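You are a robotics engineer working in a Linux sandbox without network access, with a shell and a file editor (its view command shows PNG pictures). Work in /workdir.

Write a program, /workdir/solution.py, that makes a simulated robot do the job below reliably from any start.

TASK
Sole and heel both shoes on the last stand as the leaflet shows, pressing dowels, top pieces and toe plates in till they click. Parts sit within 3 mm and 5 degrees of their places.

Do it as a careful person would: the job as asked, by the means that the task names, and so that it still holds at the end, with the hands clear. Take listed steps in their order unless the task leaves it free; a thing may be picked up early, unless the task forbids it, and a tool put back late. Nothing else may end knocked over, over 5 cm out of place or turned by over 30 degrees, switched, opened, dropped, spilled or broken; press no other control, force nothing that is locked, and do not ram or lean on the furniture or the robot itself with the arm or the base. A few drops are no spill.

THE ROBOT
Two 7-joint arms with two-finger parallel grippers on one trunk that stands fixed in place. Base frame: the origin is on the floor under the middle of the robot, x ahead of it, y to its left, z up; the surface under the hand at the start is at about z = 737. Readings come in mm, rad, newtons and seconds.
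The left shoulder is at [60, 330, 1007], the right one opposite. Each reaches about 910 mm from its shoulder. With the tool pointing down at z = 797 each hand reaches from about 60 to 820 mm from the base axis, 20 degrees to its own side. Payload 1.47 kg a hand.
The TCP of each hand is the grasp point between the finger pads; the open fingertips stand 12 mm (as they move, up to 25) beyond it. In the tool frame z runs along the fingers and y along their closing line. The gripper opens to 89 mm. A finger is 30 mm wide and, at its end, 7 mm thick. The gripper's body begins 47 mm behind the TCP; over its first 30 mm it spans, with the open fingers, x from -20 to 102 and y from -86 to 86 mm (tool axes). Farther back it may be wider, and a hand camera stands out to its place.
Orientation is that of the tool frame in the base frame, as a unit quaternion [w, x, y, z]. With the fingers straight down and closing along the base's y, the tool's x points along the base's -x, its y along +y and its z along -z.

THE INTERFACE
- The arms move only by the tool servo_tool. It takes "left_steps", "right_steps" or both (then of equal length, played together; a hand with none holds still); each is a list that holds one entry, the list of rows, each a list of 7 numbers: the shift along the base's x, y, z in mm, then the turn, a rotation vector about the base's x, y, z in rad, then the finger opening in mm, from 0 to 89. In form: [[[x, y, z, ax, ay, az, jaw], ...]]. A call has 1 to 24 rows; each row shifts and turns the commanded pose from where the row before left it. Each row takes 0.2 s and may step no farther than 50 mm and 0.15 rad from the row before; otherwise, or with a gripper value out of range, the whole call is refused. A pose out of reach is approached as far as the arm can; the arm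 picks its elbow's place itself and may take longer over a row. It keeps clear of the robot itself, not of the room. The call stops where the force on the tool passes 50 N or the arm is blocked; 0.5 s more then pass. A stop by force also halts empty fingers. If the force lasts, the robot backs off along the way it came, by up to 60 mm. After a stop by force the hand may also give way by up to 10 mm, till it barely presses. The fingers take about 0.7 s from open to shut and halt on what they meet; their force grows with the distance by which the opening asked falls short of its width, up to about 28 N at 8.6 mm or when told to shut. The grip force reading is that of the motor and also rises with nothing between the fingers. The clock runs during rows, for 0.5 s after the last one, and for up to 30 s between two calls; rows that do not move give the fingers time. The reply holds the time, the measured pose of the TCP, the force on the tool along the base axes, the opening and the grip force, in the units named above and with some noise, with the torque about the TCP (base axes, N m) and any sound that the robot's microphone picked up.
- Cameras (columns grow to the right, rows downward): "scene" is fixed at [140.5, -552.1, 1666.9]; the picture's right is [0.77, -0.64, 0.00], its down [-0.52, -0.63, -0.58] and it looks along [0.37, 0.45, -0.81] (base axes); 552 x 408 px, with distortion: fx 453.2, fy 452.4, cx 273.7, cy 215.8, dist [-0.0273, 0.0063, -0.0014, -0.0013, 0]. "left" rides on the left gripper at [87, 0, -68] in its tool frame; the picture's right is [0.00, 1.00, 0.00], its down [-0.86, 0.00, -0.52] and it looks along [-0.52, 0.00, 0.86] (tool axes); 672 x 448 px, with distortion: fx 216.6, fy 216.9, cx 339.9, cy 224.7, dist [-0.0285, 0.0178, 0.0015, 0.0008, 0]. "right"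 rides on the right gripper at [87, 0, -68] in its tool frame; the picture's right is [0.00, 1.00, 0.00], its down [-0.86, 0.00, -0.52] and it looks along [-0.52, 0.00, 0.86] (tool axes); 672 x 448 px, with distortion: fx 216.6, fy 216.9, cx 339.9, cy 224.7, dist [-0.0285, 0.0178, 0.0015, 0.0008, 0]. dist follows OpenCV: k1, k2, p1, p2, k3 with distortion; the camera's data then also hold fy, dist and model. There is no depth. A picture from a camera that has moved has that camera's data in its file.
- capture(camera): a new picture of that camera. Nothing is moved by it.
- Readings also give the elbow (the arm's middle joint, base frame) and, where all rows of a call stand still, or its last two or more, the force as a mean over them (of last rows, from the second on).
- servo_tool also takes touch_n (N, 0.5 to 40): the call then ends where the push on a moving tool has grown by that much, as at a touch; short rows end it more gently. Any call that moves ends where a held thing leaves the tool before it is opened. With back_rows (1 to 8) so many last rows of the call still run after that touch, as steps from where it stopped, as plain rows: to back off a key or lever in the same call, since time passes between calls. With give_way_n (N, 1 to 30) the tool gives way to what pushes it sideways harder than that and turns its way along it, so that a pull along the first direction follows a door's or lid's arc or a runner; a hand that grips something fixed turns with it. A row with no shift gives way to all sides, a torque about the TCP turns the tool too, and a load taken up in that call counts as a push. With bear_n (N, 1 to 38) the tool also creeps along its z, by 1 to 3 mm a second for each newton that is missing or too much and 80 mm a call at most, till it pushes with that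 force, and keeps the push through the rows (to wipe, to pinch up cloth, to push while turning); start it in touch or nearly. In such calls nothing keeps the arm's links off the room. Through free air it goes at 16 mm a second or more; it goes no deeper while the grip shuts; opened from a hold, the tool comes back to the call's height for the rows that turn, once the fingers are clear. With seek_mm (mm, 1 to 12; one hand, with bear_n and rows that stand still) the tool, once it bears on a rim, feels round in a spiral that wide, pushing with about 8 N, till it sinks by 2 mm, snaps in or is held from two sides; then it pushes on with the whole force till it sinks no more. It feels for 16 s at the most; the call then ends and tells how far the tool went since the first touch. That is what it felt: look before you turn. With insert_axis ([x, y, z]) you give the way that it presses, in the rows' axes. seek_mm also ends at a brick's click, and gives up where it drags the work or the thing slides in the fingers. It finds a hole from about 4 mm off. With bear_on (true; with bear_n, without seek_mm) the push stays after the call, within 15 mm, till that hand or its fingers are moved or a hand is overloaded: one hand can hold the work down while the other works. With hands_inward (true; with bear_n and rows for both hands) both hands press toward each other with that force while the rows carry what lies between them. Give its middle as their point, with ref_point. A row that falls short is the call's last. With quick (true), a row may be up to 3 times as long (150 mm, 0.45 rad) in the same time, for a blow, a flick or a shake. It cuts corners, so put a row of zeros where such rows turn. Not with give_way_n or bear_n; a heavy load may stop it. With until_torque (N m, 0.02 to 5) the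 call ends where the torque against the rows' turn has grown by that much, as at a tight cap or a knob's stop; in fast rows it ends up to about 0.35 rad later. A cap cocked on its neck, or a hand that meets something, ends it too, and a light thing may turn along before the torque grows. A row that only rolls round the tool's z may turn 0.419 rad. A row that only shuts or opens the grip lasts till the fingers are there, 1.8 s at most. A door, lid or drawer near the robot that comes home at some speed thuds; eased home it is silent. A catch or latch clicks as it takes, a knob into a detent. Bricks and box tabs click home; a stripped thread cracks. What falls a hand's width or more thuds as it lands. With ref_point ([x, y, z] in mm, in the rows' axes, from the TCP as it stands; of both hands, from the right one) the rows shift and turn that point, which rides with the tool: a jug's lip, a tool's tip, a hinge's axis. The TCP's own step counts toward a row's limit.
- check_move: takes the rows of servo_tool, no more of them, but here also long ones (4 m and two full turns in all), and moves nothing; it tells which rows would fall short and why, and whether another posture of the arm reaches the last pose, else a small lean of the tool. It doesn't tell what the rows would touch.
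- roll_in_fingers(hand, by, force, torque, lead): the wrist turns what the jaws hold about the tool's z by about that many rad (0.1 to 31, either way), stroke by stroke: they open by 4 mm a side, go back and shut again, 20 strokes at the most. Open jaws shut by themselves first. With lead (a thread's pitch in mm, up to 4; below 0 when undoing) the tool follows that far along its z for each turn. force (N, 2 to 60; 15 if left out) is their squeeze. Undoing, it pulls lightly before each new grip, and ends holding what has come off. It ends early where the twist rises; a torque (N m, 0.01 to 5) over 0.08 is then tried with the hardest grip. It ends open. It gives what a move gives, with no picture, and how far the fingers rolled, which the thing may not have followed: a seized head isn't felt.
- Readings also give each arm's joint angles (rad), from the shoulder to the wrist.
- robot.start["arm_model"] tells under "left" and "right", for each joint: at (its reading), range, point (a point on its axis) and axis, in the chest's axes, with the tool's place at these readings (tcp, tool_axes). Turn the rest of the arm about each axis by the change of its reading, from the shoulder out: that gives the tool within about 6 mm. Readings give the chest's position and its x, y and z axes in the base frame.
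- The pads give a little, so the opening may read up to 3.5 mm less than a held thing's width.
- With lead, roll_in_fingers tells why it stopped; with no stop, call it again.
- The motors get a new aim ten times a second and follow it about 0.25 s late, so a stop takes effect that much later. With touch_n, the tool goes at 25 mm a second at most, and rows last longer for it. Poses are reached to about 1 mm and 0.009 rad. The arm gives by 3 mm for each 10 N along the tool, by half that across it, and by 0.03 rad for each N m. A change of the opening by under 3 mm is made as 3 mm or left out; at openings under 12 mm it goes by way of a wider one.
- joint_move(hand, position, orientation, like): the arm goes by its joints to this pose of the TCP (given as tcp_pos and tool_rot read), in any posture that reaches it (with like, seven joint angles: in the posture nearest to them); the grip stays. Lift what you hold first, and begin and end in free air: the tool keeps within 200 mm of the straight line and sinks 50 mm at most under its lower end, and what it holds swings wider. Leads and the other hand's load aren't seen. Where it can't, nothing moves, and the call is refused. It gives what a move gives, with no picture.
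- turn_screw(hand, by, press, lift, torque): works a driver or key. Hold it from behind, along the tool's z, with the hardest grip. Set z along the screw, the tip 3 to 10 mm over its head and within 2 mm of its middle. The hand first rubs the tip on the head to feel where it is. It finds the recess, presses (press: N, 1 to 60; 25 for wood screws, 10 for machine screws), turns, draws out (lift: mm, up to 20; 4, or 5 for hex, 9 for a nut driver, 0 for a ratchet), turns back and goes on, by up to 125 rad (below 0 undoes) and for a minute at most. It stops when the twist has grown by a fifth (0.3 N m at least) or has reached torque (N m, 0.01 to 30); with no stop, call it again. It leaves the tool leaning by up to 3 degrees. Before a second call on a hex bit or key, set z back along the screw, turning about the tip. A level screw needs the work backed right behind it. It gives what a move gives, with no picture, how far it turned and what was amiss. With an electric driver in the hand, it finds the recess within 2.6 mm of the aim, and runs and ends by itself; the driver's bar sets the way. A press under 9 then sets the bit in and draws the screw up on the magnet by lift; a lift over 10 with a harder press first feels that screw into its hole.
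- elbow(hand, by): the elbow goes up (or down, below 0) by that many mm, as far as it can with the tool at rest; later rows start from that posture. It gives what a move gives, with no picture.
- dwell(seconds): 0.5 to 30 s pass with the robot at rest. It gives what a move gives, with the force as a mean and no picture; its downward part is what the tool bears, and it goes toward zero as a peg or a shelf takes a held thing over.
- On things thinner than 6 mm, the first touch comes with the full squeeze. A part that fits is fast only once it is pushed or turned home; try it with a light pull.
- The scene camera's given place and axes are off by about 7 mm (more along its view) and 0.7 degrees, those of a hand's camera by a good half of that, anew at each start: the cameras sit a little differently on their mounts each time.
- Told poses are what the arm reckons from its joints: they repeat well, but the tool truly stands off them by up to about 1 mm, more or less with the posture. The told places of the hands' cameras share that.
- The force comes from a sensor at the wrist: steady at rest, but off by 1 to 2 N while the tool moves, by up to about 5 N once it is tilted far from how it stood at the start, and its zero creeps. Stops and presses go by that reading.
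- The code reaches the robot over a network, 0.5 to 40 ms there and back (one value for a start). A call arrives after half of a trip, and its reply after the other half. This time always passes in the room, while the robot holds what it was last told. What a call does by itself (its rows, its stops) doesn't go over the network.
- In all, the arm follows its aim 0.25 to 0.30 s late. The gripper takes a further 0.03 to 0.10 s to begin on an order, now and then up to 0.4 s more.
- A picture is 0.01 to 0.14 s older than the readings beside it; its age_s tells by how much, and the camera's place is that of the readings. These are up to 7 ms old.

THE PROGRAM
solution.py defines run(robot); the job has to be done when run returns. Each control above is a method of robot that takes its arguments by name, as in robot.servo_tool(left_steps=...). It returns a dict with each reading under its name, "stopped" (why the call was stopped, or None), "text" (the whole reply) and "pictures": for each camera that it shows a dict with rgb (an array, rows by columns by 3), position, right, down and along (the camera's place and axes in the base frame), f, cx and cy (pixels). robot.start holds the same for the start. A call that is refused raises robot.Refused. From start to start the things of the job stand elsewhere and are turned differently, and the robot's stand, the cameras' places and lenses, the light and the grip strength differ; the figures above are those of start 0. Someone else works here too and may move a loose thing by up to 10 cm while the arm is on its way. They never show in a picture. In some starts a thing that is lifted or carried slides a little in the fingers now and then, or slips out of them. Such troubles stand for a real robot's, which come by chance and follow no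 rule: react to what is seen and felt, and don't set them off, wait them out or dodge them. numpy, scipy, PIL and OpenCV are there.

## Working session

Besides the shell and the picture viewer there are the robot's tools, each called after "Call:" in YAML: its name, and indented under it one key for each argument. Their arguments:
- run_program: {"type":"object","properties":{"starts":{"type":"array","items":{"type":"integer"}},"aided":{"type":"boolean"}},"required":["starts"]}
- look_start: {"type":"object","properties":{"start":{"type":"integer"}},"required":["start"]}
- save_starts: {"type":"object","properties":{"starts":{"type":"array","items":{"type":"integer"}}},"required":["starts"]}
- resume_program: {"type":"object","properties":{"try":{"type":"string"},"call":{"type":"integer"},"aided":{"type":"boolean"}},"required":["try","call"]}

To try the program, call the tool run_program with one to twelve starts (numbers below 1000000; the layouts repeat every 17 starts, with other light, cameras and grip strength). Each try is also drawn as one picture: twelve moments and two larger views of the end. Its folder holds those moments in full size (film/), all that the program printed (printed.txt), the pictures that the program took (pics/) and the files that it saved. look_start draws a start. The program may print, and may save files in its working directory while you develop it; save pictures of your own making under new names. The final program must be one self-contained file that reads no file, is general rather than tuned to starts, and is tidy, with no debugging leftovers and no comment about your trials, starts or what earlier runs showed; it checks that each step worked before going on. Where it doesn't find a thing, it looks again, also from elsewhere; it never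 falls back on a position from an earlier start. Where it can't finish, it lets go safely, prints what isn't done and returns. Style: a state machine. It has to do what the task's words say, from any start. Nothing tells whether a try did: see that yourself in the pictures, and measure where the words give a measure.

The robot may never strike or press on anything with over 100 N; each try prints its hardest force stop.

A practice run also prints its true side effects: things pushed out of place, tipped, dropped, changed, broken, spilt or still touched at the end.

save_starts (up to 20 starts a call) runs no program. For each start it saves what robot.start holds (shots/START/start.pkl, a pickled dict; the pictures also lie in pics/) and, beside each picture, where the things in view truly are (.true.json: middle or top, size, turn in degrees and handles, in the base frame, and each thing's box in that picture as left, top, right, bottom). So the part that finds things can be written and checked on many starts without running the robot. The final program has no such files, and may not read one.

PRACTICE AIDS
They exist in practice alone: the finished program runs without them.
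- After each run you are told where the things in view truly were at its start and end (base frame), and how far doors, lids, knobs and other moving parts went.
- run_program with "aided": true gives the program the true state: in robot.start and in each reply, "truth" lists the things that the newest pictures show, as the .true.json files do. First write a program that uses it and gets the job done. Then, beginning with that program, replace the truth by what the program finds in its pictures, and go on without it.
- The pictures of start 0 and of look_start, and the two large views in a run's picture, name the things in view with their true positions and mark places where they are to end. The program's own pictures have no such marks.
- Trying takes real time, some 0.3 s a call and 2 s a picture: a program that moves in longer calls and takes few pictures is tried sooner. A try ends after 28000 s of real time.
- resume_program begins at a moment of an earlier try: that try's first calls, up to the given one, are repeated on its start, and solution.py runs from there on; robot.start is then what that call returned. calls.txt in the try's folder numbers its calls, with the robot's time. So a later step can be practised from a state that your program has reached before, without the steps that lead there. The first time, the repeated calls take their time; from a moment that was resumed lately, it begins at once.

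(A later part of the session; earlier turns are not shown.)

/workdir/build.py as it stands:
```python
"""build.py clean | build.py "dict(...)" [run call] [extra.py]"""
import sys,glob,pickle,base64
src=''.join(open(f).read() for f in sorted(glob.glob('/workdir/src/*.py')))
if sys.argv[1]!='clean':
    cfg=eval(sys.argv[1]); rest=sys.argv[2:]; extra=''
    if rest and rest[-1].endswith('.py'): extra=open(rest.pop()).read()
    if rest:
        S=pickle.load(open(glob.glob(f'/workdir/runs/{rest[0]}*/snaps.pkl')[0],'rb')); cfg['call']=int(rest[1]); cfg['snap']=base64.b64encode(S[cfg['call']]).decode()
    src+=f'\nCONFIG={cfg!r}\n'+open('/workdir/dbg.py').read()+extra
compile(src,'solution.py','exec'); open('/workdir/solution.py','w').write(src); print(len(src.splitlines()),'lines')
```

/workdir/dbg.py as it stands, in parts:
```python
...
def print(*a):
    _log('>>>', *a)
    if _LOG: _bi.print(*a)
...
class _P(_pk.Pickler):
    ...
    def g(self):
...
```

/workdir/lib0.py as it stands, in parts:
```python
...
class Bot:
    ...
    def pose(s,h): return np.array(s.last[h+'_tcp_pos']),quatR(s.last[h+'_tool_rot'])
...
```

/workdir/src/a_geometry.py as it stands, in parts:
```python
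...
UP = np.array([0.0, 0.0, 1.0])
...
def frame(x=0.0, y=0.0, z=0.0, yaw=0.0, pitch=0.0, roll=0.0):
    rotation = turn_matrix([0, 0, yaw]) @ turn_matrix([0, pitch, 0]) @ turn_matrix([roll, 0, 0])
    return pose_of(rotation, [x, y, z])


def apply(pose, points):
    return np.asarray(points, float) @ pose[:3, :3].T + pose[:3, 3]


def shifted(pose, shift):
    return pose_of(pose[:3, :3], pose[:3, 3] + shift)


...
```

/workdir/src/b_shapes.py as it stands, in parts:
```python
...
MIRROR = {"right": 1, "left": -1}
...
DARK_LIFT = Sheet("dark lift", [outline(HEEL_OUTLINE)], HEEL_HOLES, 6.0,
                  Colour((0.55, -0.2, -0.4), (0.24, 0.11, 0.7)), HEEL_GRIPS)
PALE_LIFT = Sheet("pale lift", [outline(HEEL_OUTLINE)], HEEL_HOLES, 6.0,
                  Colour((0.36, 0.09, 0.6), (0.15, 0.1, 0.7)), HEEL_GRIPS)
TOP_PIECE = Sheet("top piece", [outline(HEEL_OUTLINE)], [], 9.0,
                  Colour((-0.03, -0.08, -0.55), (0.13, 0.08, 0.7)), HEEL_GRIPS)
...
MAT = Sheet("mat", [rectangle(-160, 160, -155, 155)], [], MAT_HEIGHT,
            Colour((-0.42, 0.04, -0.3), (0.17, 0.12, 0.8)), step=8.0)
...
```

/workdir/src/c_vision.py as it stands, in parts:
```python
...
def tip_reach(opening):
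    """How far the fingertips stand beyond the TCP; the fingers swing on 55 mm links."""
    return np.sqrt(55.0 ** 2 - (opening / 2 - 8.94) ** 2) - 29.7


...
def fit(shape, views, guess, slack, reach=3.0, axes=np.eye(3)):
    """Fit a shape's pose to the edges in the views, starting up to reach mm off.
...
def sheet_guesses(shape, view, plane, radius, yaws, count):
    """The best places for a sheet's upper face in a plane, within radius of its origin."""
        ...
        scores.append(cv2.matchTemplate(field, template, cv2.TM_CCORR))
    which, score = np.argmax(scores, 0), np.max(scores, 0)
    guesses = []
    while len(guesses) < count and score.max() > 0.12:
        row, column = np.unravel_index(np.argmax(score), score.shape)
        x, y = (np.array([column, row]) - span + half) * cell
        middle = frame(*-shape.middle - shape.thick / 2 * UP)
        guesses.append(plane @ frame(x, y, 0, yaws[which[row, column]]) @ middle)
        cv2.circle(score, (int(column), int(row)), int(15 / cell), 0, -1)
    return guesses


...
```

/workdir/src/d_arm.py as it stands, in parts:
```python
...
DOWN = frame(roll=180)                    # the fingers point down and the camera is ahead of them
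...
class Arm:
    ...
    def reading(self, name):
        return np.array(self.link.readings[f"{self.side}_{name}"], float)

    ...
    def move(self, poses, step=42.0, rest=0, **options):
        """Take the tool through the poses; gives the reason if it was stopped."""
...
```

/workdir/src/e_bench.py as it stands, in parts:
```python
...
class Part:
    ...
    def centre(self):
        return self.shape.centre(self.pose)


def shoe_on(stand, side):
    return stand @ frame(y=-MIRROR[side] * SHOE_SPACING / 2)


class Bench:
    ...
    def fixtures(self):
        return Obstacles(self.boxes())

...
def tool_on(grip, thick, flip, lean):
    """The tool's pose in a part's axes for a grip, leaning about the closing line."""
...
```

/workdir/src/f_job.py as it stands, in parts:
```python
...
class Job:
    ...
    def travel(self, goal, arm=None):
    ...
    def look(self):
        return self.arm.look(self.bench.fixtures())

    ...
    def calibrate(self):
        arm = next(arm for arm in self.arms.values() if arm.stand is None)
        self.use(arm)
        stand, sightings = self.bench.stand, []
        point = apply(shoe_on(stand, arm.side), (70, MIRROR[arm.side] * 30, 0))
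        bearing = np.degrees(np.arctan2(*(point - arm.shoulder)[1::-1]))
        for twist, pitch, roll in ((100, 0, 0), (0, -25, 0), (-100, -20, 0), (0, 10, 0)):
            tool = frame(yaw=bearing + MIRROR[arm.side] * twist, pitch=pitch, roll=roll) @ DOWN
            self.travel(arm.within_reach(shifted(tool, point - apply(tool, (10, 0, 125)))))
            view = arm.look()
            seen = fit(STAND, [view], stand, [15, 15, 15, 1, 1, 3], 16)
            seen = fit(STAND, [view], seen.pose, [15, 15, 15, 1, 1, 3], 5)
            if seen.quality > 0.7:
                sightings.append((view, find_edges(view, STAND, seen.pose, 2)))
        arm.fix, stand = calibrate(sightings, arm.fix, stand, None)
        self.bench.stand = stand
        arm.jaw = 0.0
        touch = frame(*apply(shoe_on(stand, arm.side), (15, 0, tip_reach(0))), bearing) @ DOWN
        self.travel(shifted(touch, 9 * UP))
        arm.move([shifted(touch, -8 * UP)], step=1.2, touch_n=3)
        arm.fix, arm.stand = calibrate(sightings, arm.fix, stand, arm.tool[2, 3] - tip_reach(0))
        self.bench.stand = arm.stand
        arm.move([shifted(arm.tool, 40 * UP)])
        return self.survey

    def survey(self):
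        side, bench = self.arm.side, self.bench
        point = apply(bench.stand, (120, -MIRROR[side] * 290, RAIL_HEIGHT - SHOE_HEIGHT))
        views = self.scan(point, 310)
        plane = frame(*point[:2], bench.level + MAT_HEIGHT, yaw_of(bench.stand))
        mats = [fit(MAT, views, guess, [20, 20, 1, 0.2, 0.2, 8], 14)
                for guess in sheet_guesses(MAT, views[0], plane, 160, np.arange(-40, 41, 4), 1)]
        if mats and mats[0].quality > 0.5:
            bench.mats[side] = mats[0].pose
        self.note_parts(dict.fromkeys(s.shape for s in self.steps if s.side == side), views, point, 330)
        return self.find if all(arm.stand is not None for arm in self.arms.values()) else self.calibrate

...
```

View /workdir/v/a.png

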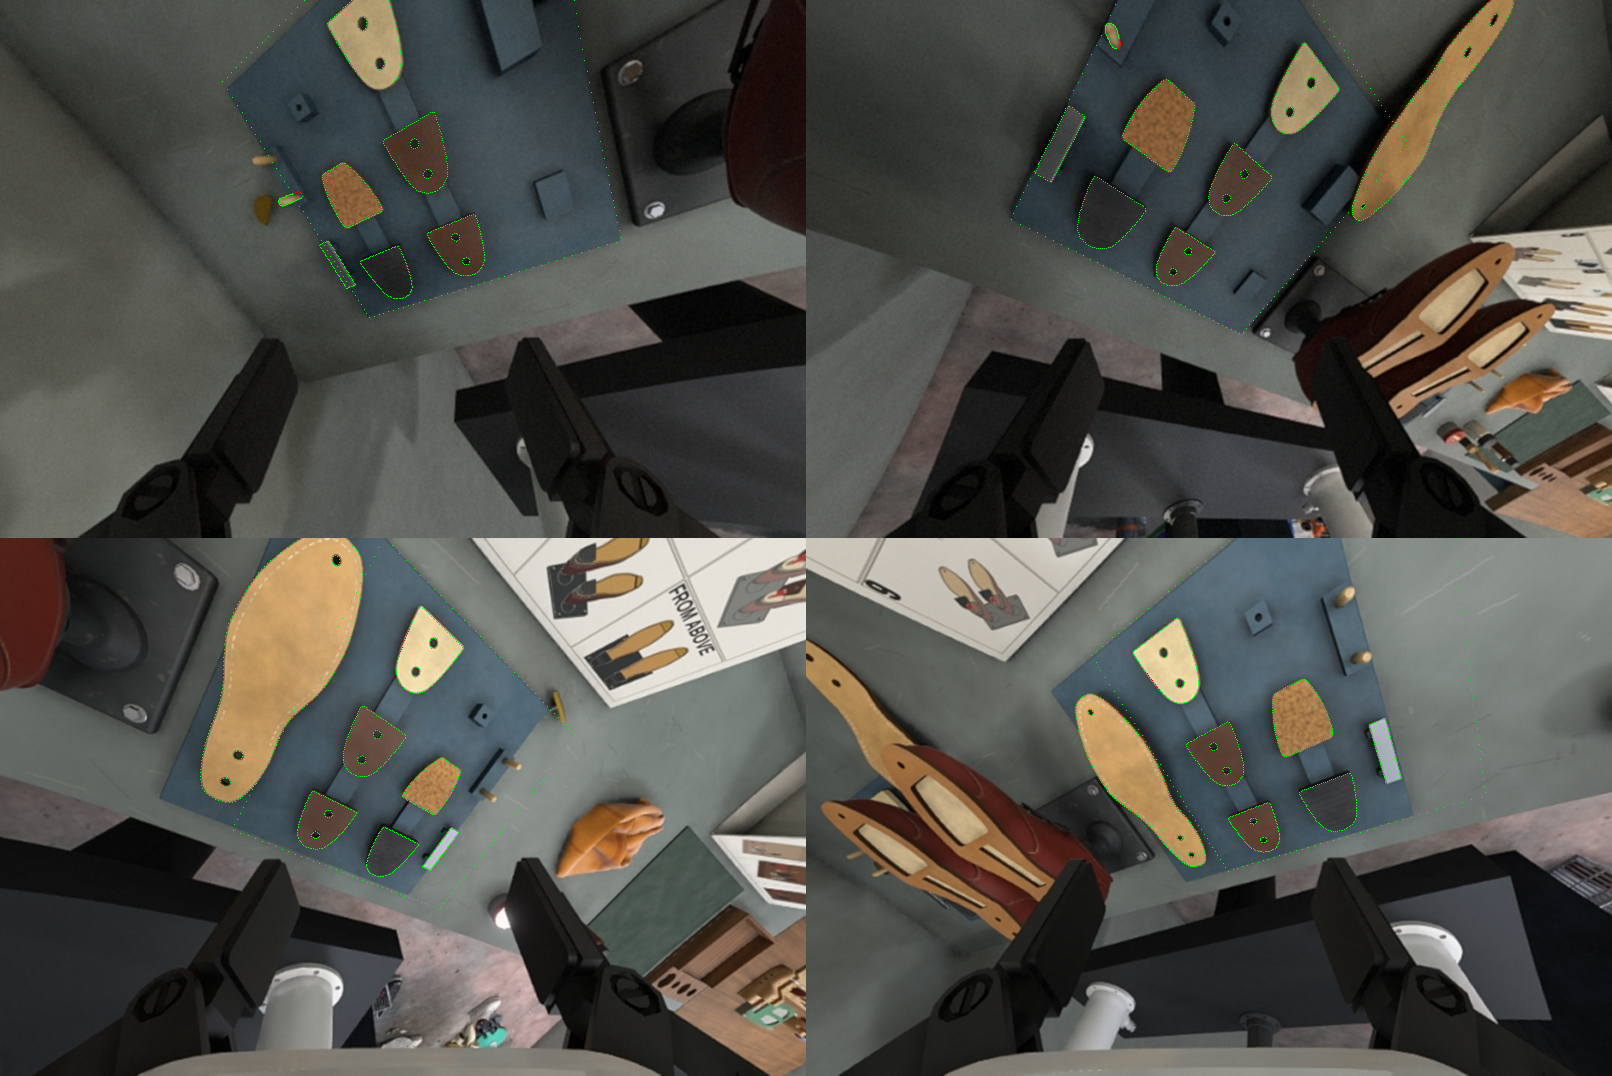

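```bash
cd /workdir && python3 - <<'EOF'
c=open('src/c_vision.py').read()
c=c.replace("int(15 / cell), 0, -1)","int((10 + shape.radius / 8) / cell), 0, -1)")
open('src/c_vision.py','w').write(c)
j=open('src/f_job.py').read()
j=j.replace('''        mats = [fit(MAT, views, guess, [20, 20, 1, 0.2, 0.2, 8], 14)
                for guess in sheet_guesses(MAT, views[0], plane, 160, np.arange(-40, 41, 4), 1)]
        if mats and mats[0].quality > 0.5:
            bench.mats[side] = mats[0].pose
''','''        mats = [fit(MAT, views, guess, [20, 20, 0.2, 0.05, 0.05, 8], 16) for view in views
                for guess in sheet_guesses(MAT, view, plane, 160, np.arange(-40, 41, 4), 3)]
        mat = max(mats, key=lambda s: s.quality)
        if mat.quality > 0.45:
            bench.mats[side] = mat.pose
        for view in views:
            view.obstacles = bench.fixtures()
''')
j=j.replace('''        point = apply(shoe_on(stand, arm.side), (70, MIRROR[arm.side] * 30, 0))
        bearing = np.degrees(np.arctan2(*(point - arm.shoulder)[1::-1]))
        for twist, pitch, roll in ((100, 0, 0), (0, -25, 0), (-100, -20, 0), (0, 10, 0)):
            tool = frame(yaw=bearing + MIRROR[arm.side] * twist, pitch=pitch, roll=roll) @ DOWN
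''','''        bearing = np.degrees(np.arctan2(*(stand[:3, 3] - arm.shoulder)[1::-1]))
        for x, y, twist, pitch in ((20, 80, 100, 0), (160, 60, 0, -25), (90, 0, -100, -20), (20, -10, 0, 0)):
            point = apply(shoe_on(stand, arm.side), (x, MIRROR[arm.side] * y, 0))
            tool = frame(yaw=bearing + MIRROR[arm.side] * twist, pitch=pitch) @ DOWN
''')
open('src/f_job.py','w').write(j)
EOF
python3 build.py "dict()"
```

```text
1369 lines
```

Call:
run_program:
  starts: [0]

```text
start 0: the program ran to its end; ended at 576 s after 364 calls; force stops 1, the hardest at 74 N; side effects: none; picture: runs/007_start0/film.png
truly, at the start (base frame, mm): steel shank middle [380.0, -387.0, 757.0], turned -3.0 degrees; cork filler middle [451.0, -328.0, 757.0], turned -3.0 degrees; leather sole middle [459.0, -141.0, 765.0], turned -3.0 degrees; dark heel lift middle [352.0, -235.0, 758.0], turned -3.0 degrees; pale heel lift middle [552.0, -246.0, 758.0], turned -3.0 degrees; dark heel lift middle [452.0, -241.0, 758.0], turned -3.0 degrees; steel shank middle [492.0, 453.0, 757.0], turned -5.0 degrees; cork filler middle [554.0, 384.0, 757.0], turned -5.0 degrees; leather sole middle [708.0, 156.0, 757.0], turned 176.0 degrees; dark heel lift middle [442.0, 307.0, 758.0], turned -5.0 degrees; pale heel lift middle [641.0, 288.0, 758.0], turned -5.0 degrees; dark heel lift middle [542.0, 298.0, 758.0], turned -5.0 degrees; heel dowel middle [472.0, -390.0, 766.0], turned -3.0 degrees; heel dowel middle [517.0, -393.0, 766.0], turned -3.0 degrees; rubber top piece middle [347.0, -323.0, 760.0], turned -3.0 degrees; toe plate middle [605.0, -420.0, 742.0], turned -34.0 degrees
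truly, at the end (base frame, mm): cork filler middle [454.0, -329.0, 757.0], turned -5.0 degrees; leather sole middle [494.0, -15.0, 875.0], turned -4.0 degrees; dark heel lift middle [406.0, -26.0, 877.0], turned -7.0 degrees; pale heel lift middle [408.0, -22.0, 882.0], turned -6.0 degrees; dark heel lift middle [397.0, -32.0, 889.0], turned -3.0 degrees; cork filler middle [572.0, 381.0, 757.0], turned 2.0 degrees; leather sole middle [503.0, 93.0, 871.0], turned -4.0 degrees; dark heel lift middle [416.0, 100.0, 869.0], turned -4.0 degrees; pale heel lift middle [417.0, 100.0, 875.0], turned -4.0 degrees; dark heel lift middle [416.0, 100.0, 881.0], turned -4.0 degrees; heel dowel middle [399.0, -28.0, 865.0], turned -151.0 degrees; heel dowel middle [517.0, -393.0, 766.0], turned -3.0 degrees; rubber top piece middle [401.0, -28.0, 896.0], turned -2.0 degrees; toe plate middle [605.0, -420.0, 742.0], turned -34.0 degrees; heel dowel middle [355.0, 111.0, 741.0], turned 73.0 degrees; heel dowel middle [629.0, 438.0, 766.0], turned -5.0 degrees
short 2.3955513261075936
verify shank right 0.94 [-0.35 -0.08 -0.74] [ 0.11  0.01 -0.68]
short 2.79415031084918
verify shank left 0.95 [-1.04  0.   -0.9 ] [ 0.41 -0.16 -0.51]
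Setback: the grip missed
Setback: the grip missed
Setback: the part is not in the hand
Setback: the part is not where it was
Setback: the part is not in the hand
Setback: the part is not where it was
short -0.1704952724244322
verify sole left 0.97 [ 0.33 -1.07 -0.05] [-0.1  -0.1   0.61]
short 4.658323255868936
verify sole right 0.97 [ 1.26 -0.22  3.37] [-2.39  2.32 -0.5 ]
short 8.52606538756379
verify dark lift right 0.64 [ 1.32 -0.79  7.04] [3.63 4.87 1.52]
short 0.29498183672501455
verify dark lift left 0.92 [ 0.1  -0.15 -0.03] [ 0.26  0.15 -0.25]
short 0.5242663946983157
verify pale lift left 0.81 [ 0.82 -3.15  0.96] [5.7  1.87 1.83]
short 9.85239804632522
verify pale lift right 0.61 [1.15 0.2  4.4 ] [ 7.34 -1.11  2.72]
short 8.97256092537259
short 8.372560925372568
verify dark lift right 0.9 [-0.98 -3.59  7.27] [-1.21  2.   -0.54]
short 0.05403221277299508
verify dark lift left 0.91 [0.09 0.01 0.42] [-0.    0.09  0.26]
short 1.5512267310519974
before 1.3687052703035079
after 0.16870527030357607
verify top piece left 0.84 [-0.6  -0.89  0.57] [7.82 3.49 5.14]
short 8.422378275657707
short 7.622378275657638
before 7.660801401842718
after 6.460801401842673
verify top piece right 0.28 [-2.52 -6.99  0.43] [0.67 1.22 1.82]
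Setback: stopped in row 3 (right hand): the force on the tool passed its limit at 74 N (the readings are from after the stop); the commanded pose is now the measured one
short 2.95403544080159
before 1.1949242906447353
after 0.6949242906447353
verify toe plate left 0.94 [0.01 0.44 1.1 ] [2.   0.01 2.07]
calls 364 pics 77 real 755
```

```bash
cd /workdir && grep -n "calibrate 4\|locate\|fit mat" runs/007*/log.txt | cut -c1-200; awk '/== find \[0\]/,/== find \[1\]/' runs/007*/log.txt | cut -c1-200;  awk '/== find \[2\]/,/== find \[6\]/' runs/007*/log.txt | cut -c1-220
```

```text
26:  calibrate 4 [ 2.57 -6.28  7.39] [-0.22  0.2   0.14] [397.27  40.59 861.75] yaw -4.0 tilt 0.0 None
29:  calibrate 4 [ 2.56 -6.51  8.06] [-0.21  0.2   0.15] [397.32  40.65 861.04] yaw -4.0 tilt 0.0 861.0314418839048
36:  fit mat v[5, 6] q0.38 s1.00 [544.25 304.83 742.36] yaw -4.5 tilt 0.0 d [-8.43  1.05 -0.19] [-0.03 -0.   -0.55]
37:  fit mat v[5, 6] q0.29 s1.00 [545.75 328.24 742.26] yaw -4.7 tilt 0.0 d [ 1.87 -9.66 -0.29] [-0.    0.   -8.71]
38:  fit mat v[5, 6] q0.36 s0.87 [633.37 297.32 742.6 ] yaw -4.8 tilt 0.0 d [-2.26  4.89  0.05] [ 0.01 -0.    3.14]
39:  fit mat v[5, 6] q0.38 s1.00 [544.3  304.83 742.36] yaw -4.5 tilt 0.0 d [-2.83  0.65 -0.18] [-0.03 -0.    3.45]
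40:  fit mat v[5, 6] q0.30 s0.93 [456.83 313.38 742.6 ] yaw -5.6 tilt 0.0 d [4.16 2.63 0.06] [ 0.01  0.01 -1.58]
41:  fit mat v[5, 6] q0.36 s0.87 [633.38 297.32 742.6 ] yaw -4.8 tilt 0.0 d [-7.81  5.27  0.05] [ 0.01 -0.    3.13]
42:  locate shank v[5, 6] 0.2s [492.06 453.73 756.34] yaw 174.2 tilt 5.5
43:  locate cork filler v[5, 6] 0.2s [392.41 399.63 756.11] yaw -5.5 tilt 1.7
44:  locate dowel v[5, 6] 0.2s [584.84 443.19 767.54] yaw 0.6 tilt 4.5 [630.53 438.85 766.96] yaw -1.6 tilt 5.9
45:  locate sole v[5, 6] 0.3s [810.61 150.59 744.33] yaw 176.3 tilt 11.8
46:  locate dark lift v[5, 6] 0.2s [428.15 308.91 759.85] yaw -5.7 tilt 1.0 [528.24 299.35 760.47] yaw -5.3 tilt 0.7
47:  locate pale lift v[5, 6] 0.2s [628.18 289.87 759.73] yaw -5.4 tilt 0.4
48:  locate top piece v[5, 6] 0.2s [436.32 396.61 762.3 ] yaw -5.1 tilt 1.1
49:  locate toe plate v[5, 6] 0.1s [599.1  499.52 752.54] yaw 35.7 tilt 2.0
68:  calibrate 4 [2.35 3.78 4.72] [-0.05  0.32  0.28] [396.93  40.47 860.86] yaw -3.9 tilt 0.0 None
71:  calibrate 4 [2.35 3.4  5.75] [-0.04  0.33  0.24] [397.01  40.37 859.75] yaw -3.9 tilt 0.0 859.7314418839047
78:  fit mat v[11, 12] q0.57 s0.89 [ 447.31 -248.48  741.38] yaw -3.3 tilt 0.0 d [ 5.47 -0.7   0.13] [0.   0.01 0.62]
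79:  fit mat v[11, 12] q0.38 s0.89 [ 447.31 -315.16  740.92] yaw -3.0 tilt 0.0 d [11.15 15.96 -0.33] [-0.02 -0.02  4.9 ]
80:  fit mat v[11, 12] q0.38 s0.89 [ 447.31 -315.19  740.92] yaw -3.0 tilt 0.0 d [ 5.21 10.76 -0.33] [-0.02 -0.02  4.88]
81:  fit mat v[11, 12] q0.57 s0.89 [ 447.31 -248.48  741.38] yaw -3.3 tilt 0.0 d [ -6.4  -11.06   0.13] [0.   0.01 4.62]
82:  fit mat v[11, 12] q0.39 s0.71 [ 455.57 -159.59  740.94] yaw -3.1 tilt 0.0 d [  0.6  -22.57  -0.3 ] [ 0.02 -0.02 -3.21]
83:  locate shank v[11, 12] 0.2s [ 378.29 -387.78  755.81] yaw -2.4 tilt 1.6
84:  locate cork filler v[11, 12] 0.2s [ 288.08 -317.83  758.86] yaw -3.4 tilt 0.5
85:  locate dowel v[11, 12] 1.0s [ 516.27 -391.74  764.78] yaw -0.7 tilt 3.2 [ 471.48 -388.4   765.01] yaw -3.6 tilt 5.8
86:  locate sole v[11, 12] 0.3s [ 356.48 -134.93  759.43] yaw -3.2 tilt 0.3
87:  locate dark lift v[11, 12] 0.2s [ 337.51 -234.02  760.29] yaw -3.5 tilt 0.5 [ 437.5  -239.86  760.12] yaw -3.3 tilt 0.9
88:  locate pale lift v[11, 12] 0.2s [ 537.3  -245.73  759.69] yaw -3.3 tilt 1.0
89:  locate top piece v[11, 12] 0.2s [ 332.32 -322.16  762.71] yaw -3.3 tilt 0.2
90:  locate toe plate v[11, 12] 0.1s [ 608.53 -421.77  747.4 ] yaw -31.8 tilt 48.7
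== find [0] shank right call 32 real 54
== plan [0] shank right call 32 real 54
  plan 0.1s right cost 9 Grip(at=(0, 0, 0), yaw=90, pitch=0, width=14.5, bite=2.3, cost=0) pick [ 372.11 -386.94  780.53] yaw -2.6 tilt 172.8 put [468.62 -24.65 892.66] yaw -3.9 tilt 176.5
== approach [0] shank right call 32 real 54
   #33 t66 r 6 [-135.68  -77.69 -114.12] j28  -> [319.9, -382.1, 847.1] F [-0.3, -0.1, 0.3] o 27.6 g 0.0 q567 [-20.  53.   8.]  
   view 13 right
  fit shank v[13] q0.96 s1.00 [ 378.4  -386.83  755.32] yaw -3.1 tilt 2.7 d [ 0.01  0.95 -0.49] [ 0.22  3.24 -0.73]
   #35 t67 r 3 [ 56.68  -3.71 -50.72] j28  -> [377.0, -386.6, 796.3] F [-0.3, -0.1, 0.2] o 27.6 g 0.0 q567 [-6. 42. -1.]  
   view 14 right
  fit shank v[13, 14] q0.96 s1.00 [ 378.32 -387.12  757.41] yaw -3.1 tilt 1.0 d [-0.02 -0.28  2.09] [ 0.44 -1.68 -0.05]
== grasp [0] shank right call 36 real 59
   #37 t68 r 2 [-3.41  0.13 -9.06] j28 {'touch_n': 6} -> [373.5, -385.5, 786.9] F [0.2, 0.2, 0.2] o 27.6 g 0.0 q567 [-5. 39. -3.]  
   #38 t69 r 1 [-0.44 -0.99 -3.12] j28 {'touch_n': 6} -> [372.4, -387.4, 784.2] F [-0.3, -0.1, 0.1] o 27.6 g 0.0 q567 [-4. 38. -3.]  
   #39 t70 r 1 [ 0.43  0.91 -1.9 ] j28 {'touch_n': 6} -> [373.2, -385.8, 782.0] F [-0.1, 0.0, 0.1] o 27.6 g 0.0 q567 [-5. 37. -2.]  
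   #40 t72 r 5 [0. 0. 0.] j4  -> [373.3, -386.0, 782.6] F [-0.5, 0.2, 2.0] o 14.4 g 22.9 q567 [-5. 37. -2.]  
   #41 t73 r 3 [ 0.  0. 22.] j4  -> [373.4, -386.5, 804.1] F [-0.2, -0.2, -0.2] o 14.4 g 23.2 q567 [-8. 42.  1.]  
== carry [0] shank right call 41 real 68
   #42 t77 r 17 [ 92.28 362.77 105.01] j4  -> [465.1, -23.1, 909.2] F [-0.1, -0.3, 0.0] o 14.4 g 23.2 q567 [-2. 52. 43.]  
== align [0] shank right call 42 real 73
   view 15 right
  fit shank v[15] q0.90 s0.44 [474.41 -24.11 886.01] yaw -3.7 tilt 12.4 d [-0.84  0.28 -0.22] [-0.1  -0.95 -0.23]
  fit shoes v[15] q0.90 s0.60 [396.45  40.37 860.25] yaw -4.0 tilt 0.2 d [-0.56 -0.1   0.25] [-0.07  0.15 -0.07]
== insert [0] shank right call 43 real 74
   #44 t78 r 2 [ 2.86 -1.14 -7.16] j4  -> [467.7, -24.5, 901.9] F [0.1, -0.4, 0.2] o 14.4 g 23.0 q567 [-1. 52. 43.]  
   #45 t78 r 1 [ 0.86  0.22 -2.8 ] j4  -> [469.2, -24.4, 899.2] F [0.1, -0.5, 0.0] o 14.4 g 23.7 q567 [-1. 52. 42.]  
   #46 t79 r 1 [-0.25  0.09 -2.06] j4  -> [469.1, -24.4, 896.9] F [0.1, -0.3, -0.3] o 14.4 g 23.0 q567 [-1. 52. 43.]  
   #47 t81 r 6 [ 1.04  0.01 -5.64] j4 {'touch_n': 8} -> [469.9, -23.8, 893.1] F [0.1, 0.0, 2.3] o 14.4 g 22.7 q567 [-1. 51. 42.]  
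   #48 t82 r 3 [ 0.74 -0.62 -4.29] j4 {'touch_n': 8} -> [469.7, -23.9, 893.1] F [-0.5, -0.3, 1.0] o 14.4 g 23.4 q567 [-1. 51. 42.] stopped in row 3 (right hand): the force on the tool changed by as mu
>>> short 2.3955513261075936
== release [0] shank right call 48 real 82
   #49 t84 r 5 [0. 0. 0.] j28  -> [469.7, -23.9, 893.1] F [0.0, -0.1, 0.3] o 27.6 g 0.2 q567 [-1. 51. 42.]  
   #50 t85 r 4 [ 0.   0.  24.3] j28  -> [469.7, -23.8, 917.4] F [0.1, -0.2, 0.0] o 27.6 g 0.0 q567 [-1. 55. 42.]  
== verify [0] shank right call 50 real 84
   view 16 right
  fit shank v[16] q0.94 s1.00 [479.02 -25.98 866.62] yaw -4.6 tilt 11.2 d [-0.1  -0.49 -0.8 ] [ 0.12  0.12 -0.62]
  fit shoes v[16] q0.90 s0.61 [396.61  39.87 860.36] yaw -3.9 tilt 0.3 d [-0.38 -0.49  0.17] [-0.06  0.25 -0.  ]
>>> verify shank right 0.94 [-0.35 -0.08 -0.74] [ 0.11  0.01 -0.68]
== next_step [0] shank right call 51 real 85
== find [1] shank left call 51 real 85
== find [2] cork filler left call 71 real 115
== plan [2] cork filler left call 71 real 115
  plan 0.2s left cost 6 Grip(at=(162, 3.0, 0), yaw=0, pitch=0, width=62.2, bite=2.6, cost=0) pick [553.76 386.69 775.56] yaw -95.4 tilt 178.3 put [563.31  92.25 897.08] yaw -94.0 tilt 180.0
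== approach [2] cork filler left call 71 real 116
   #72 t114 l 21 [ 82.09 350.09 -80.71] j75  -> [558.8, 444.5, 838.4] F [0.4, 0.2, -0.3] o 75.7 g 0.1 q567 [   3.   44. -110.]  
   view 21 left
  fit cork filler v[21] q0.96 s1.00 [392.05 399.35 757.3 ] yaw -5.6 tilt 0.7 d [-0.4  -0.7   1.68] [-1.6  -0.02 -0.14]
   #74 t115 l 3 [ -5.63 -57.96 -44.63] j75  -> [553.2, 385.9, 793.1] F [0.2, 0.0, 0.0] o 75.7 g 0.1 q567 [   5.   37. -106.]  
   view 22 left
  fit cork filler v[21, 22] q0.98 s1.00 [392.06 399.11 758.72] yaw -5.5 tilt 0.3 d [ 0.01 -0.13  0.1 ] [-0.23  0.49  0.04]
== grasp [2] cork filler left call 75 real 121
   #76 t117 l 3 [  0.33   0.62 -10.84] j75 {'touch_n': 6} -> [554.1, 387.2, 782.1] F [0.3, -0.5, -0.3] o 75.7 g 0.0 q567 [   6.   36. -106.]  
   #77 t117 l 1 [-0.56 -0.69 -3.34] j75 {'touch_n': 6} -> [553.6, 386.4, 779.0] F [0.1, 0.1, -0.2] o 75.7 g 0.0 q567 [   6.   36. -106.]  
   #78 t118 l 1 [-0.06  0.1  -1.74] j75 {'touch_n': 6} -> [553.4, 386.8, 778.0] F [0.5, 0.1, -0.2] o 75.7 g 0.0 q567 [   6.   35. -107.]  
   #79 t120 l 5 [0. 0. 0.] j52  -> [554.9, 386.7, 778.3] F [2.5, 0.1, 1.5] o 53.2 g 1.8 q567 [   6.   35. -107.]  
>>> Setback: the grip missed
== recover [2] cork filler left call 79 real 126
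   #80 t122 l 5 [0. 0. 0.] j66  -> [552.9, 386.8, 777.4] F [0.4, 0.2, -0.4] o 66.4 g 0.0 q567 [   8.   36. -108.]  
== next_step [2] cork filler left call 80 real 130
== find [3] cork filler right call 80 real 130
== plan [3] cork filler right call 80 real 130
  plan 0.2s right cost 6 Grip(at=(162, -3.0, 0), yaw=0, pitch=0, width=62.2, bite=2.6, cost=0) pick [ 449.73 -330.37  775.86] yaw 86.6 tilt 179.5 put [554.36 -33.5  895.79] yaw 86.1 tilt 180.0
   #81 t126 l 17 [-182.8   -56.8   247.85] j66  -> [370.3, 329.8, 1026.0] F [0.1, -0.2, -0.6] o 66.4 g 0.1 q567 [-1. 76.  1.]  
== approach [3] cork filler right call 81 real 134
   #82 t129 r 15 [  76.58  -60.   -189.16] j75  -> [446.8, -390.3, 836.6] F [0.1, -0.3, 0.1] o 75.1 g 0.2 q567 [ -6.  40. -91.]  
   view 23 right
  fit cork filler v[23] q0.97 s1.00 [ 288.31 -318.21  759.03] yaw -3.2 tilt 0.5 d [0.27 0.26 0.55] [ 0.85 -0.18  0.21]
   #84 t130 r 3 [  3.21  59.74 -43.63] j75  -> [450.1, -330.4, 792.4] F [0.0, -0.4, 0.3] o 75.1 g 0.0 q567 [ 13.  32. -96.]  
   view 24 right
  fit cork filler v[23, 24] q0.98 s1.00 [ 288.35 -318.23  759.55] yaw -3.2 tilt 0.2 d [ 0.04 -0.07  0.54] [-0.41  0.01 -0.01]
== grasp [3] cork filler right call 85 real 138
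   #86 t132 r 3 [ -0.08   0.05 -10.47] j75 {'touch_n': 6} -> [449.7, -330.0, 782.1] F [0.0, -0.4, 0.0] o 75.1 g 0.1 q567 [ 17.  29. -99.]  
   #87 t132 r 1 [ 0.31 -0.34 -3.67] j75 {'touch_n': 6} -> [450.1, -331.0, 777.8] F [0.3, -0.2, 0.1] o 75.1 g 0.0 q567 [  19.   30. -101.]  
   #88 t133 r 1 [-0.1   0.66 -0.87] j75 {'touch_n': 6} -> [450.9, -330.2, 778.0] F [0.1, -0.2, 0.3] o 75.1 g 0.0 q567 [  18.   29. -100.]  
   #89 t135 r 5 [0. 0. 0.] j52  -> [451.1, -329.6, 780.3] F [-1.6, 0.7, 7.7] o 52.8 g 1.9 q567 [ 17.  30. -99.]  
>>> Setback: the grip missed
== recover [3] cork filler right call 89 real 145
   #90 t137 r 5 [0. 0. 0.] j66  -> [451.1, -329.5, 780.6] F [0.1, -0.2, 0.1] o 65.3 g 0.1 q567 [ 17.  30. -99.]  
== next_step [3] cork filler right call 90 real 148
== find [4] dowel right call 90 real 148
== plan [4] dowel right call 90 real 148
  plan 1.8s right cost 3 Grip(at=(0, 0, 20), yaw=90, pitch=0, width=8.0, bite=16.0, cost=0) pick [ 470.98 -391.33  793.93] yaw -33.5 tilt 174.2 put [392.93 -19.5  902.83] yaw 56.1 tilt 180.0
== approach [4] dowel right call 90 real 150
   #91 t144 r 22 [-31.15 -34.79  75.5 ] j21  -> [418.9, -365.7, 853.4] F [0.1, -0.2, 0.1] o 20.8 g 0.1 q567 [-9. 42. 32.]  
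   view 25 right
  fit dowel v[25] q0.90 s0.64 [ 470.88 -389.85  764.92] yaw 147.7 tilt 4.1 d [-0.6  -1.45 -0.09] [-2.06  2.52  1.32]
   #93 t145 r 3 [ 53.68 -27.97 -29.55] j21  -> [472.4, -393.8, 823.4] F [0.0, -0.3, 0.0] o 20.8 g 0.0 q567 [17. 42. 10.]  
   view 26 right
  fit dowel v[25, 26] q0.94 s0.65 [ 471.32 -390.26  765.81] yaw 145.1 tilt 2.0 d [ 0.44 -0.41  0.89] [-2.25 -0.24 -2.52]
== grasp [4] dowel right call 94 real 157
   #95 t147 r 5 [ -0.31   2.63 -23.53] j21 {'touch_n': 6} -> [471.4, -391.4, 799.7] F [-0.1, 0.0, -0.1] o 20.8 g 0.0 q567 [21. 38. 10.]  
   #96 t147 r 1 [ 0.61  0.33 -3.33] j21 {'touch_n': 6} -> [472.3, -390.6, 797.0] F [0.5, 0.1, -0.2] o 20.8 g 0.1 q567 [22. 37.  9.]  
   #97 t148 r 1 [-0.33 -0.43 -2.13] j21 {'touch_n': 6} -> [472.0, -391.4, 794.4] F [0.3, -0.2, 0.2] o 20.8 g 0.1 q567 [23. 36.  9.]  
   #98 t150 r 5 [0. 0. 0.] j0  -> [471.9, -391.4, 794.4] F [0.2, -0.1, 0.2] o 8.1 g 28.3 q567 [23. 36.  9.]  
   #99 t151 r 3 [ 0.  0. 22.] j0  -> [471.9, -391.2, 816.4] F [0.2, -0.3, 0.1] o 8.1 g 28.4 q567 [16. 39. 14.]  
== carry [4] dowel right call 99 real 162
   #100 t156 r 20 [-78.59 371.75 107.96] j0  -> [393.9, -19.1, 924.6] F [0.4, 0.2, 0.4] o 8.1 g 28.1 q567 [  0.  55. -13.]  
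== align [4] dowel right call 100 real 166
   view 27 right
  fit dowel v[27] q0.25 s0.28 [395.36 -17.51 895.85] yaw -124.2 tilt 1.4 d [ 1.76  1.74 -0.13] [ 1.19 -0.88  0.  ]
>>> Setback: the part is not in the hand
== recover [4] dowel right call 101 real 167
   #102 t158 r 5 [0. 0. 0.] j21  -> [393.8, -19.2, 924.6] F [0.2, 0.0, 0.1] o 20.8 g 0.0 q567 [  0.  55. -13.]  
== next_step [4] dowel right call 102 real 168
== find [5] dowel right call 102 real 168
== plan [5] dowel right call 102 real 168
  plan 1.7s right cost 1 Grip(at=(0, 0, 20), yaw=90, pitch=0, width=8.0, bite=16.0, cost=0) pick [ 471.97 -391.03  794.87] yaw -4.9 tilt 178.0 put [422.86 -21.53 902.83] yaw 26.1 tilt 180.0
== approach [5] dowel right call 102 real 170
   #103 t162 r 11 [  19.77 -368.29  -68.28] j21  -> [413.7, -387.8, 856.4] F [0.1, -0.2, -0.2] o 20.8 g 0.0 q567 [-20.  47.  10.]  
   view 28 right
  fit dowel v[28] q0.00 s0.62 [ 471.32 -390.26  765.81] yaw 175.1 tilt 2.0 d [0. 0. 0.] [ 0.  0. -0.]
>>> Setback: the part is not where it was
== recover [5] dowel right call 104 real 173
   #105 t164 r 5 [0. 0. 0.] j34  -> [413.7, -387.8, 856.4] F [0.0, -0.3, -0.2] o 33.5 g 0.1 q567 [-20.  47.  10.]  
== next_step [5] dowel right call 105 real 174
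== find [6] dowel left call 105 real 174
```

```bash
cd /workdir && cat > x1.py <<'EOF'
def probe(self, f):
    arm=self.arm
    def touch(p,w,yaw,name):
        arm.jaw=w
        t=frame(*p+tip_reach(w)*UP,yaw)@DOWN
        self.travel(shifted(t,30*UP)); arm.move([shifted(t,5*UP)],rest=2)
        arm.move([shifted(t,-6*UP)],step=0.7,touch_n=2)
        print(name,'w',arm.opening,'vis',round(p[2],2),'felt-vis',round(arm.tool[2,3]-tip_reach(arm.opening)-p[2],2),'F',arm.reading('contact_force'))
        arm.move([shifted(arm.tool,25*UP)])
    c=apply(self.part.pose,(160,0,0))
    for w in (0,20,40): touch(c,w,87,'cork')
    for p in self.bench.loose:
        if p.centre[1]<0 and p.shape in (PALE_LIFT,TOP_PIECE) or (p.shape is DARK_LIFT and p.centre[1]<0 and p.centre[0]>400):
            arm.jaw=77; g=p.pose@tool_on(p.shape.grips[0],6,180,0); V=[]
            for o in (frame(-60,0,-60),frame(z=-19)):
                self.travel(g@o); V.append(self.look())
            s=fit(p.shape,V,p.pose,[5,5,5,4,4,8],3); fit(p.shape,V[1:],p.pose,[5,5,5,4,4,8],3)
            touch(apply(s.pose,(15,0,0)),0,87,p.shape.name)
    m=apply(self.bench.mats['right'],(65,-45,0))
    for w in (0,40): touch(m,w,87,'mat')
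    for w in (0,30,62): touch(np.array([420,-470,737.3]),w,0,'table')
EOF
python3 build.py "dict(hook=dict(grasp='probe'))" 007 85 x1.py
```

```text
1390 lines
```

Call:
resume_program:
  try: "007_start0"
  call: 85

```text
start 0: the program ran to its end; ended at 203 s after 56 calls; force stops 0; side effects: none; picture: runs/008_start0/film.png
truly, at the start (base frame, mm): steel shank middle [380.0, -387.0, 757.0], turned -3.0 degrees; cork filler middle [451.0, -328.0, 757.0], turned -3.0 degrees; leather sole middle [459.0, -141.0, 765.0], turned -3.0 degrees; dark heel lift middle [352.0, -235.0, 758.0], turned -3.0 degrees; pale heel lift middle [552.0, -246.0, 758.0], turned -3.0 degrees; dark heel lift middle [452.0, -241.0, 758.0], turned -3.0 degrees; steel shank middle [492.0, 453.0, 757.0], turned -5.0 degrees; cork filler middle [554.0, 384.0, 757.0], turned -5.0 degrees; leather sole middle [708.0, 156.0, 757.0], turned 176.0 degrees; dark heel lift middle [442.0, 307.0, 758.0], turned -5.0 degrees; pale heel lift middle [641.0, 288.0, 758.0], turned -5.0 degrees; dark heel lift middle [542.0, 298.0, 758.0], turned -5.0 degrees; heel dowel middle [472.0, -390.0, 766.0], turned -3.0 degrees; heel dowel middle [517.0, -393.0, 766.0], turned -3.0 degrees; rubber top piece middle [347.0, -323.0, 760.0], turned -3.0 degrees; toe plate middle [605.0, -420.0, 742.0], turned -34.0 degrees
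truly, at the end (base frame, mm): steel shank middle [480.0, -25.0, 867.0], turned -5.0 degrees; cork filler middle [451.0, -328.0, 757.0], turned -3.0 degrees; leather sole middle [459.0, -141.0, 765.0], turned -3.0 degrees; dark heel lift middle [353.0, -235.0, 758.0], turned -3.0 degrees; pale heel lift middle [552.0, -246.0, 758.0], turned -3.0 degrees; dark heel lift middle [452.0, -241.0, 758.0], turned -3.0 degrees; steel shank middle [487.0, 95.0, 866.0], turned -5.0 degrees; cork filler middle [572.0, 381.0, 757.0], turned 2.0 degrees; leather sole middle [708.0, 156.0, 757.0], turned 176.0 degrees; dark heel lift middle [442.0, 307.0, 758.0], turned -5.0 degrees; pale heel lift middle [641.0, 288.0, 758.0], turned -5.0 degrees; dark heel lift middle [542.0, 298.0, 758.0], turned -5.0 degrees; heel dowel middle [472.0, -390.0, 766.0], turned -3.0 degrees; heel dowel middle [517.0, -393.0, 766.0], turned -3.0 degrees; rubber top piece middle [347.0, -323.0, 760.0], turned -3.0 degrees; toe plate middle [605.0, -420.0, 742.0], turned -34.0 degrees
cork w 0.0 vis 758.91 felt-vis -0.68 F [ 0.2 -0.4  0.6]
cork w 20.0 vis 758.91 felt-vis -0.6 F [ 0.1 -0.4  0.2]
cork w 40.0 vis 758.91 felt-vis -0.58 F [ 0.2 -0.1  0.7]
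dark lift w 0.0 vis 760.57 felt-vis -0.43 F [0.3 0.  0.3]
pale lift w 0.0 vis 760.53 felt-vis -0.49 F [ 0.  -0.5  0.2]
top piece w 0.0 vis 763.44 felt-vis -0.3 F [0.1 0.  0.5]
mat w 0.0 vis 741.37 felt-vis 3.77 F [ 0.3 -0.4  0.2]
mat w 40.0 vis 741.37 felt-vis 3.96 F [ 0.  -0.2  0.2]
table w 0.0 vis 737.3 felt-vis -0.67 F [ 0.1 -0.2  0.2]
table w 30.0 vis 737.3 felt-vis -0.67 F [ 0.3 -0.2  0.4]
table w 62.0 vis 737.3 felt-vis -0.88 F [ 0.1 -0.4  0.1]
calls 141 pics 6 real 193
```

```bash
cd /workdir; grep "fit" runs/008*/log.txt; head -5 runs/007*/calls.txt;  python3 build.py "dict(stop=0)"
```

```text
  fit dark lift v[1, 2] q0.98 s1.00 [ 437.84 -240.24  760.66] yaw -3.4 tilt 0.4 d [ 0.31 -0.46  0.37] [-0.87  0.75 -0.13]
  fit dark lift v[2] q0.97 s1.00 [ 437.85 -240.35  760.51] yaw -3.6 tilt 0.5 d [ 0.31 -0.59  0.19] [-0.89  0.87 -0.25]
  fit pale lift v[3, 4] q0.99 s1.00 [ 537.58 -245.96  760.6 ] yaw -3.4 tilt 0.3 d [ 0.29 -0.29  1.  ] [-0.88 -0.32 -0.06]
  fit pale lift v[4] q0.98 s1.00 [ 537.59 -245.96  760.58] yaw -3.5 tilt 0.4 d [ 0.3  -0.32  0.96] [-0.89 -0.22 -0.17]
  fit top piece v[5, 6] q0.88 s1.00 [ 332.54 -322.02  763.5 ] yaw -3.3 tilt 0.2 d [0.22 0.13 0.77] [-0.04  0.06 -0.02]
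  fit top piece v[6] q0.95 s1.00 [ 332.58 -322.37  763.06] yaw -3.5 tilt 0.4 d [ 0.24 -0.25  0.3 ] [-0.13  0.25 -0.17]
1 5.5 s servo_tool
2 7.8 s servo_tool
3 7.8 s capture
4 11.8 s servo_tool
5 11.8 s capture
1369 lines
```

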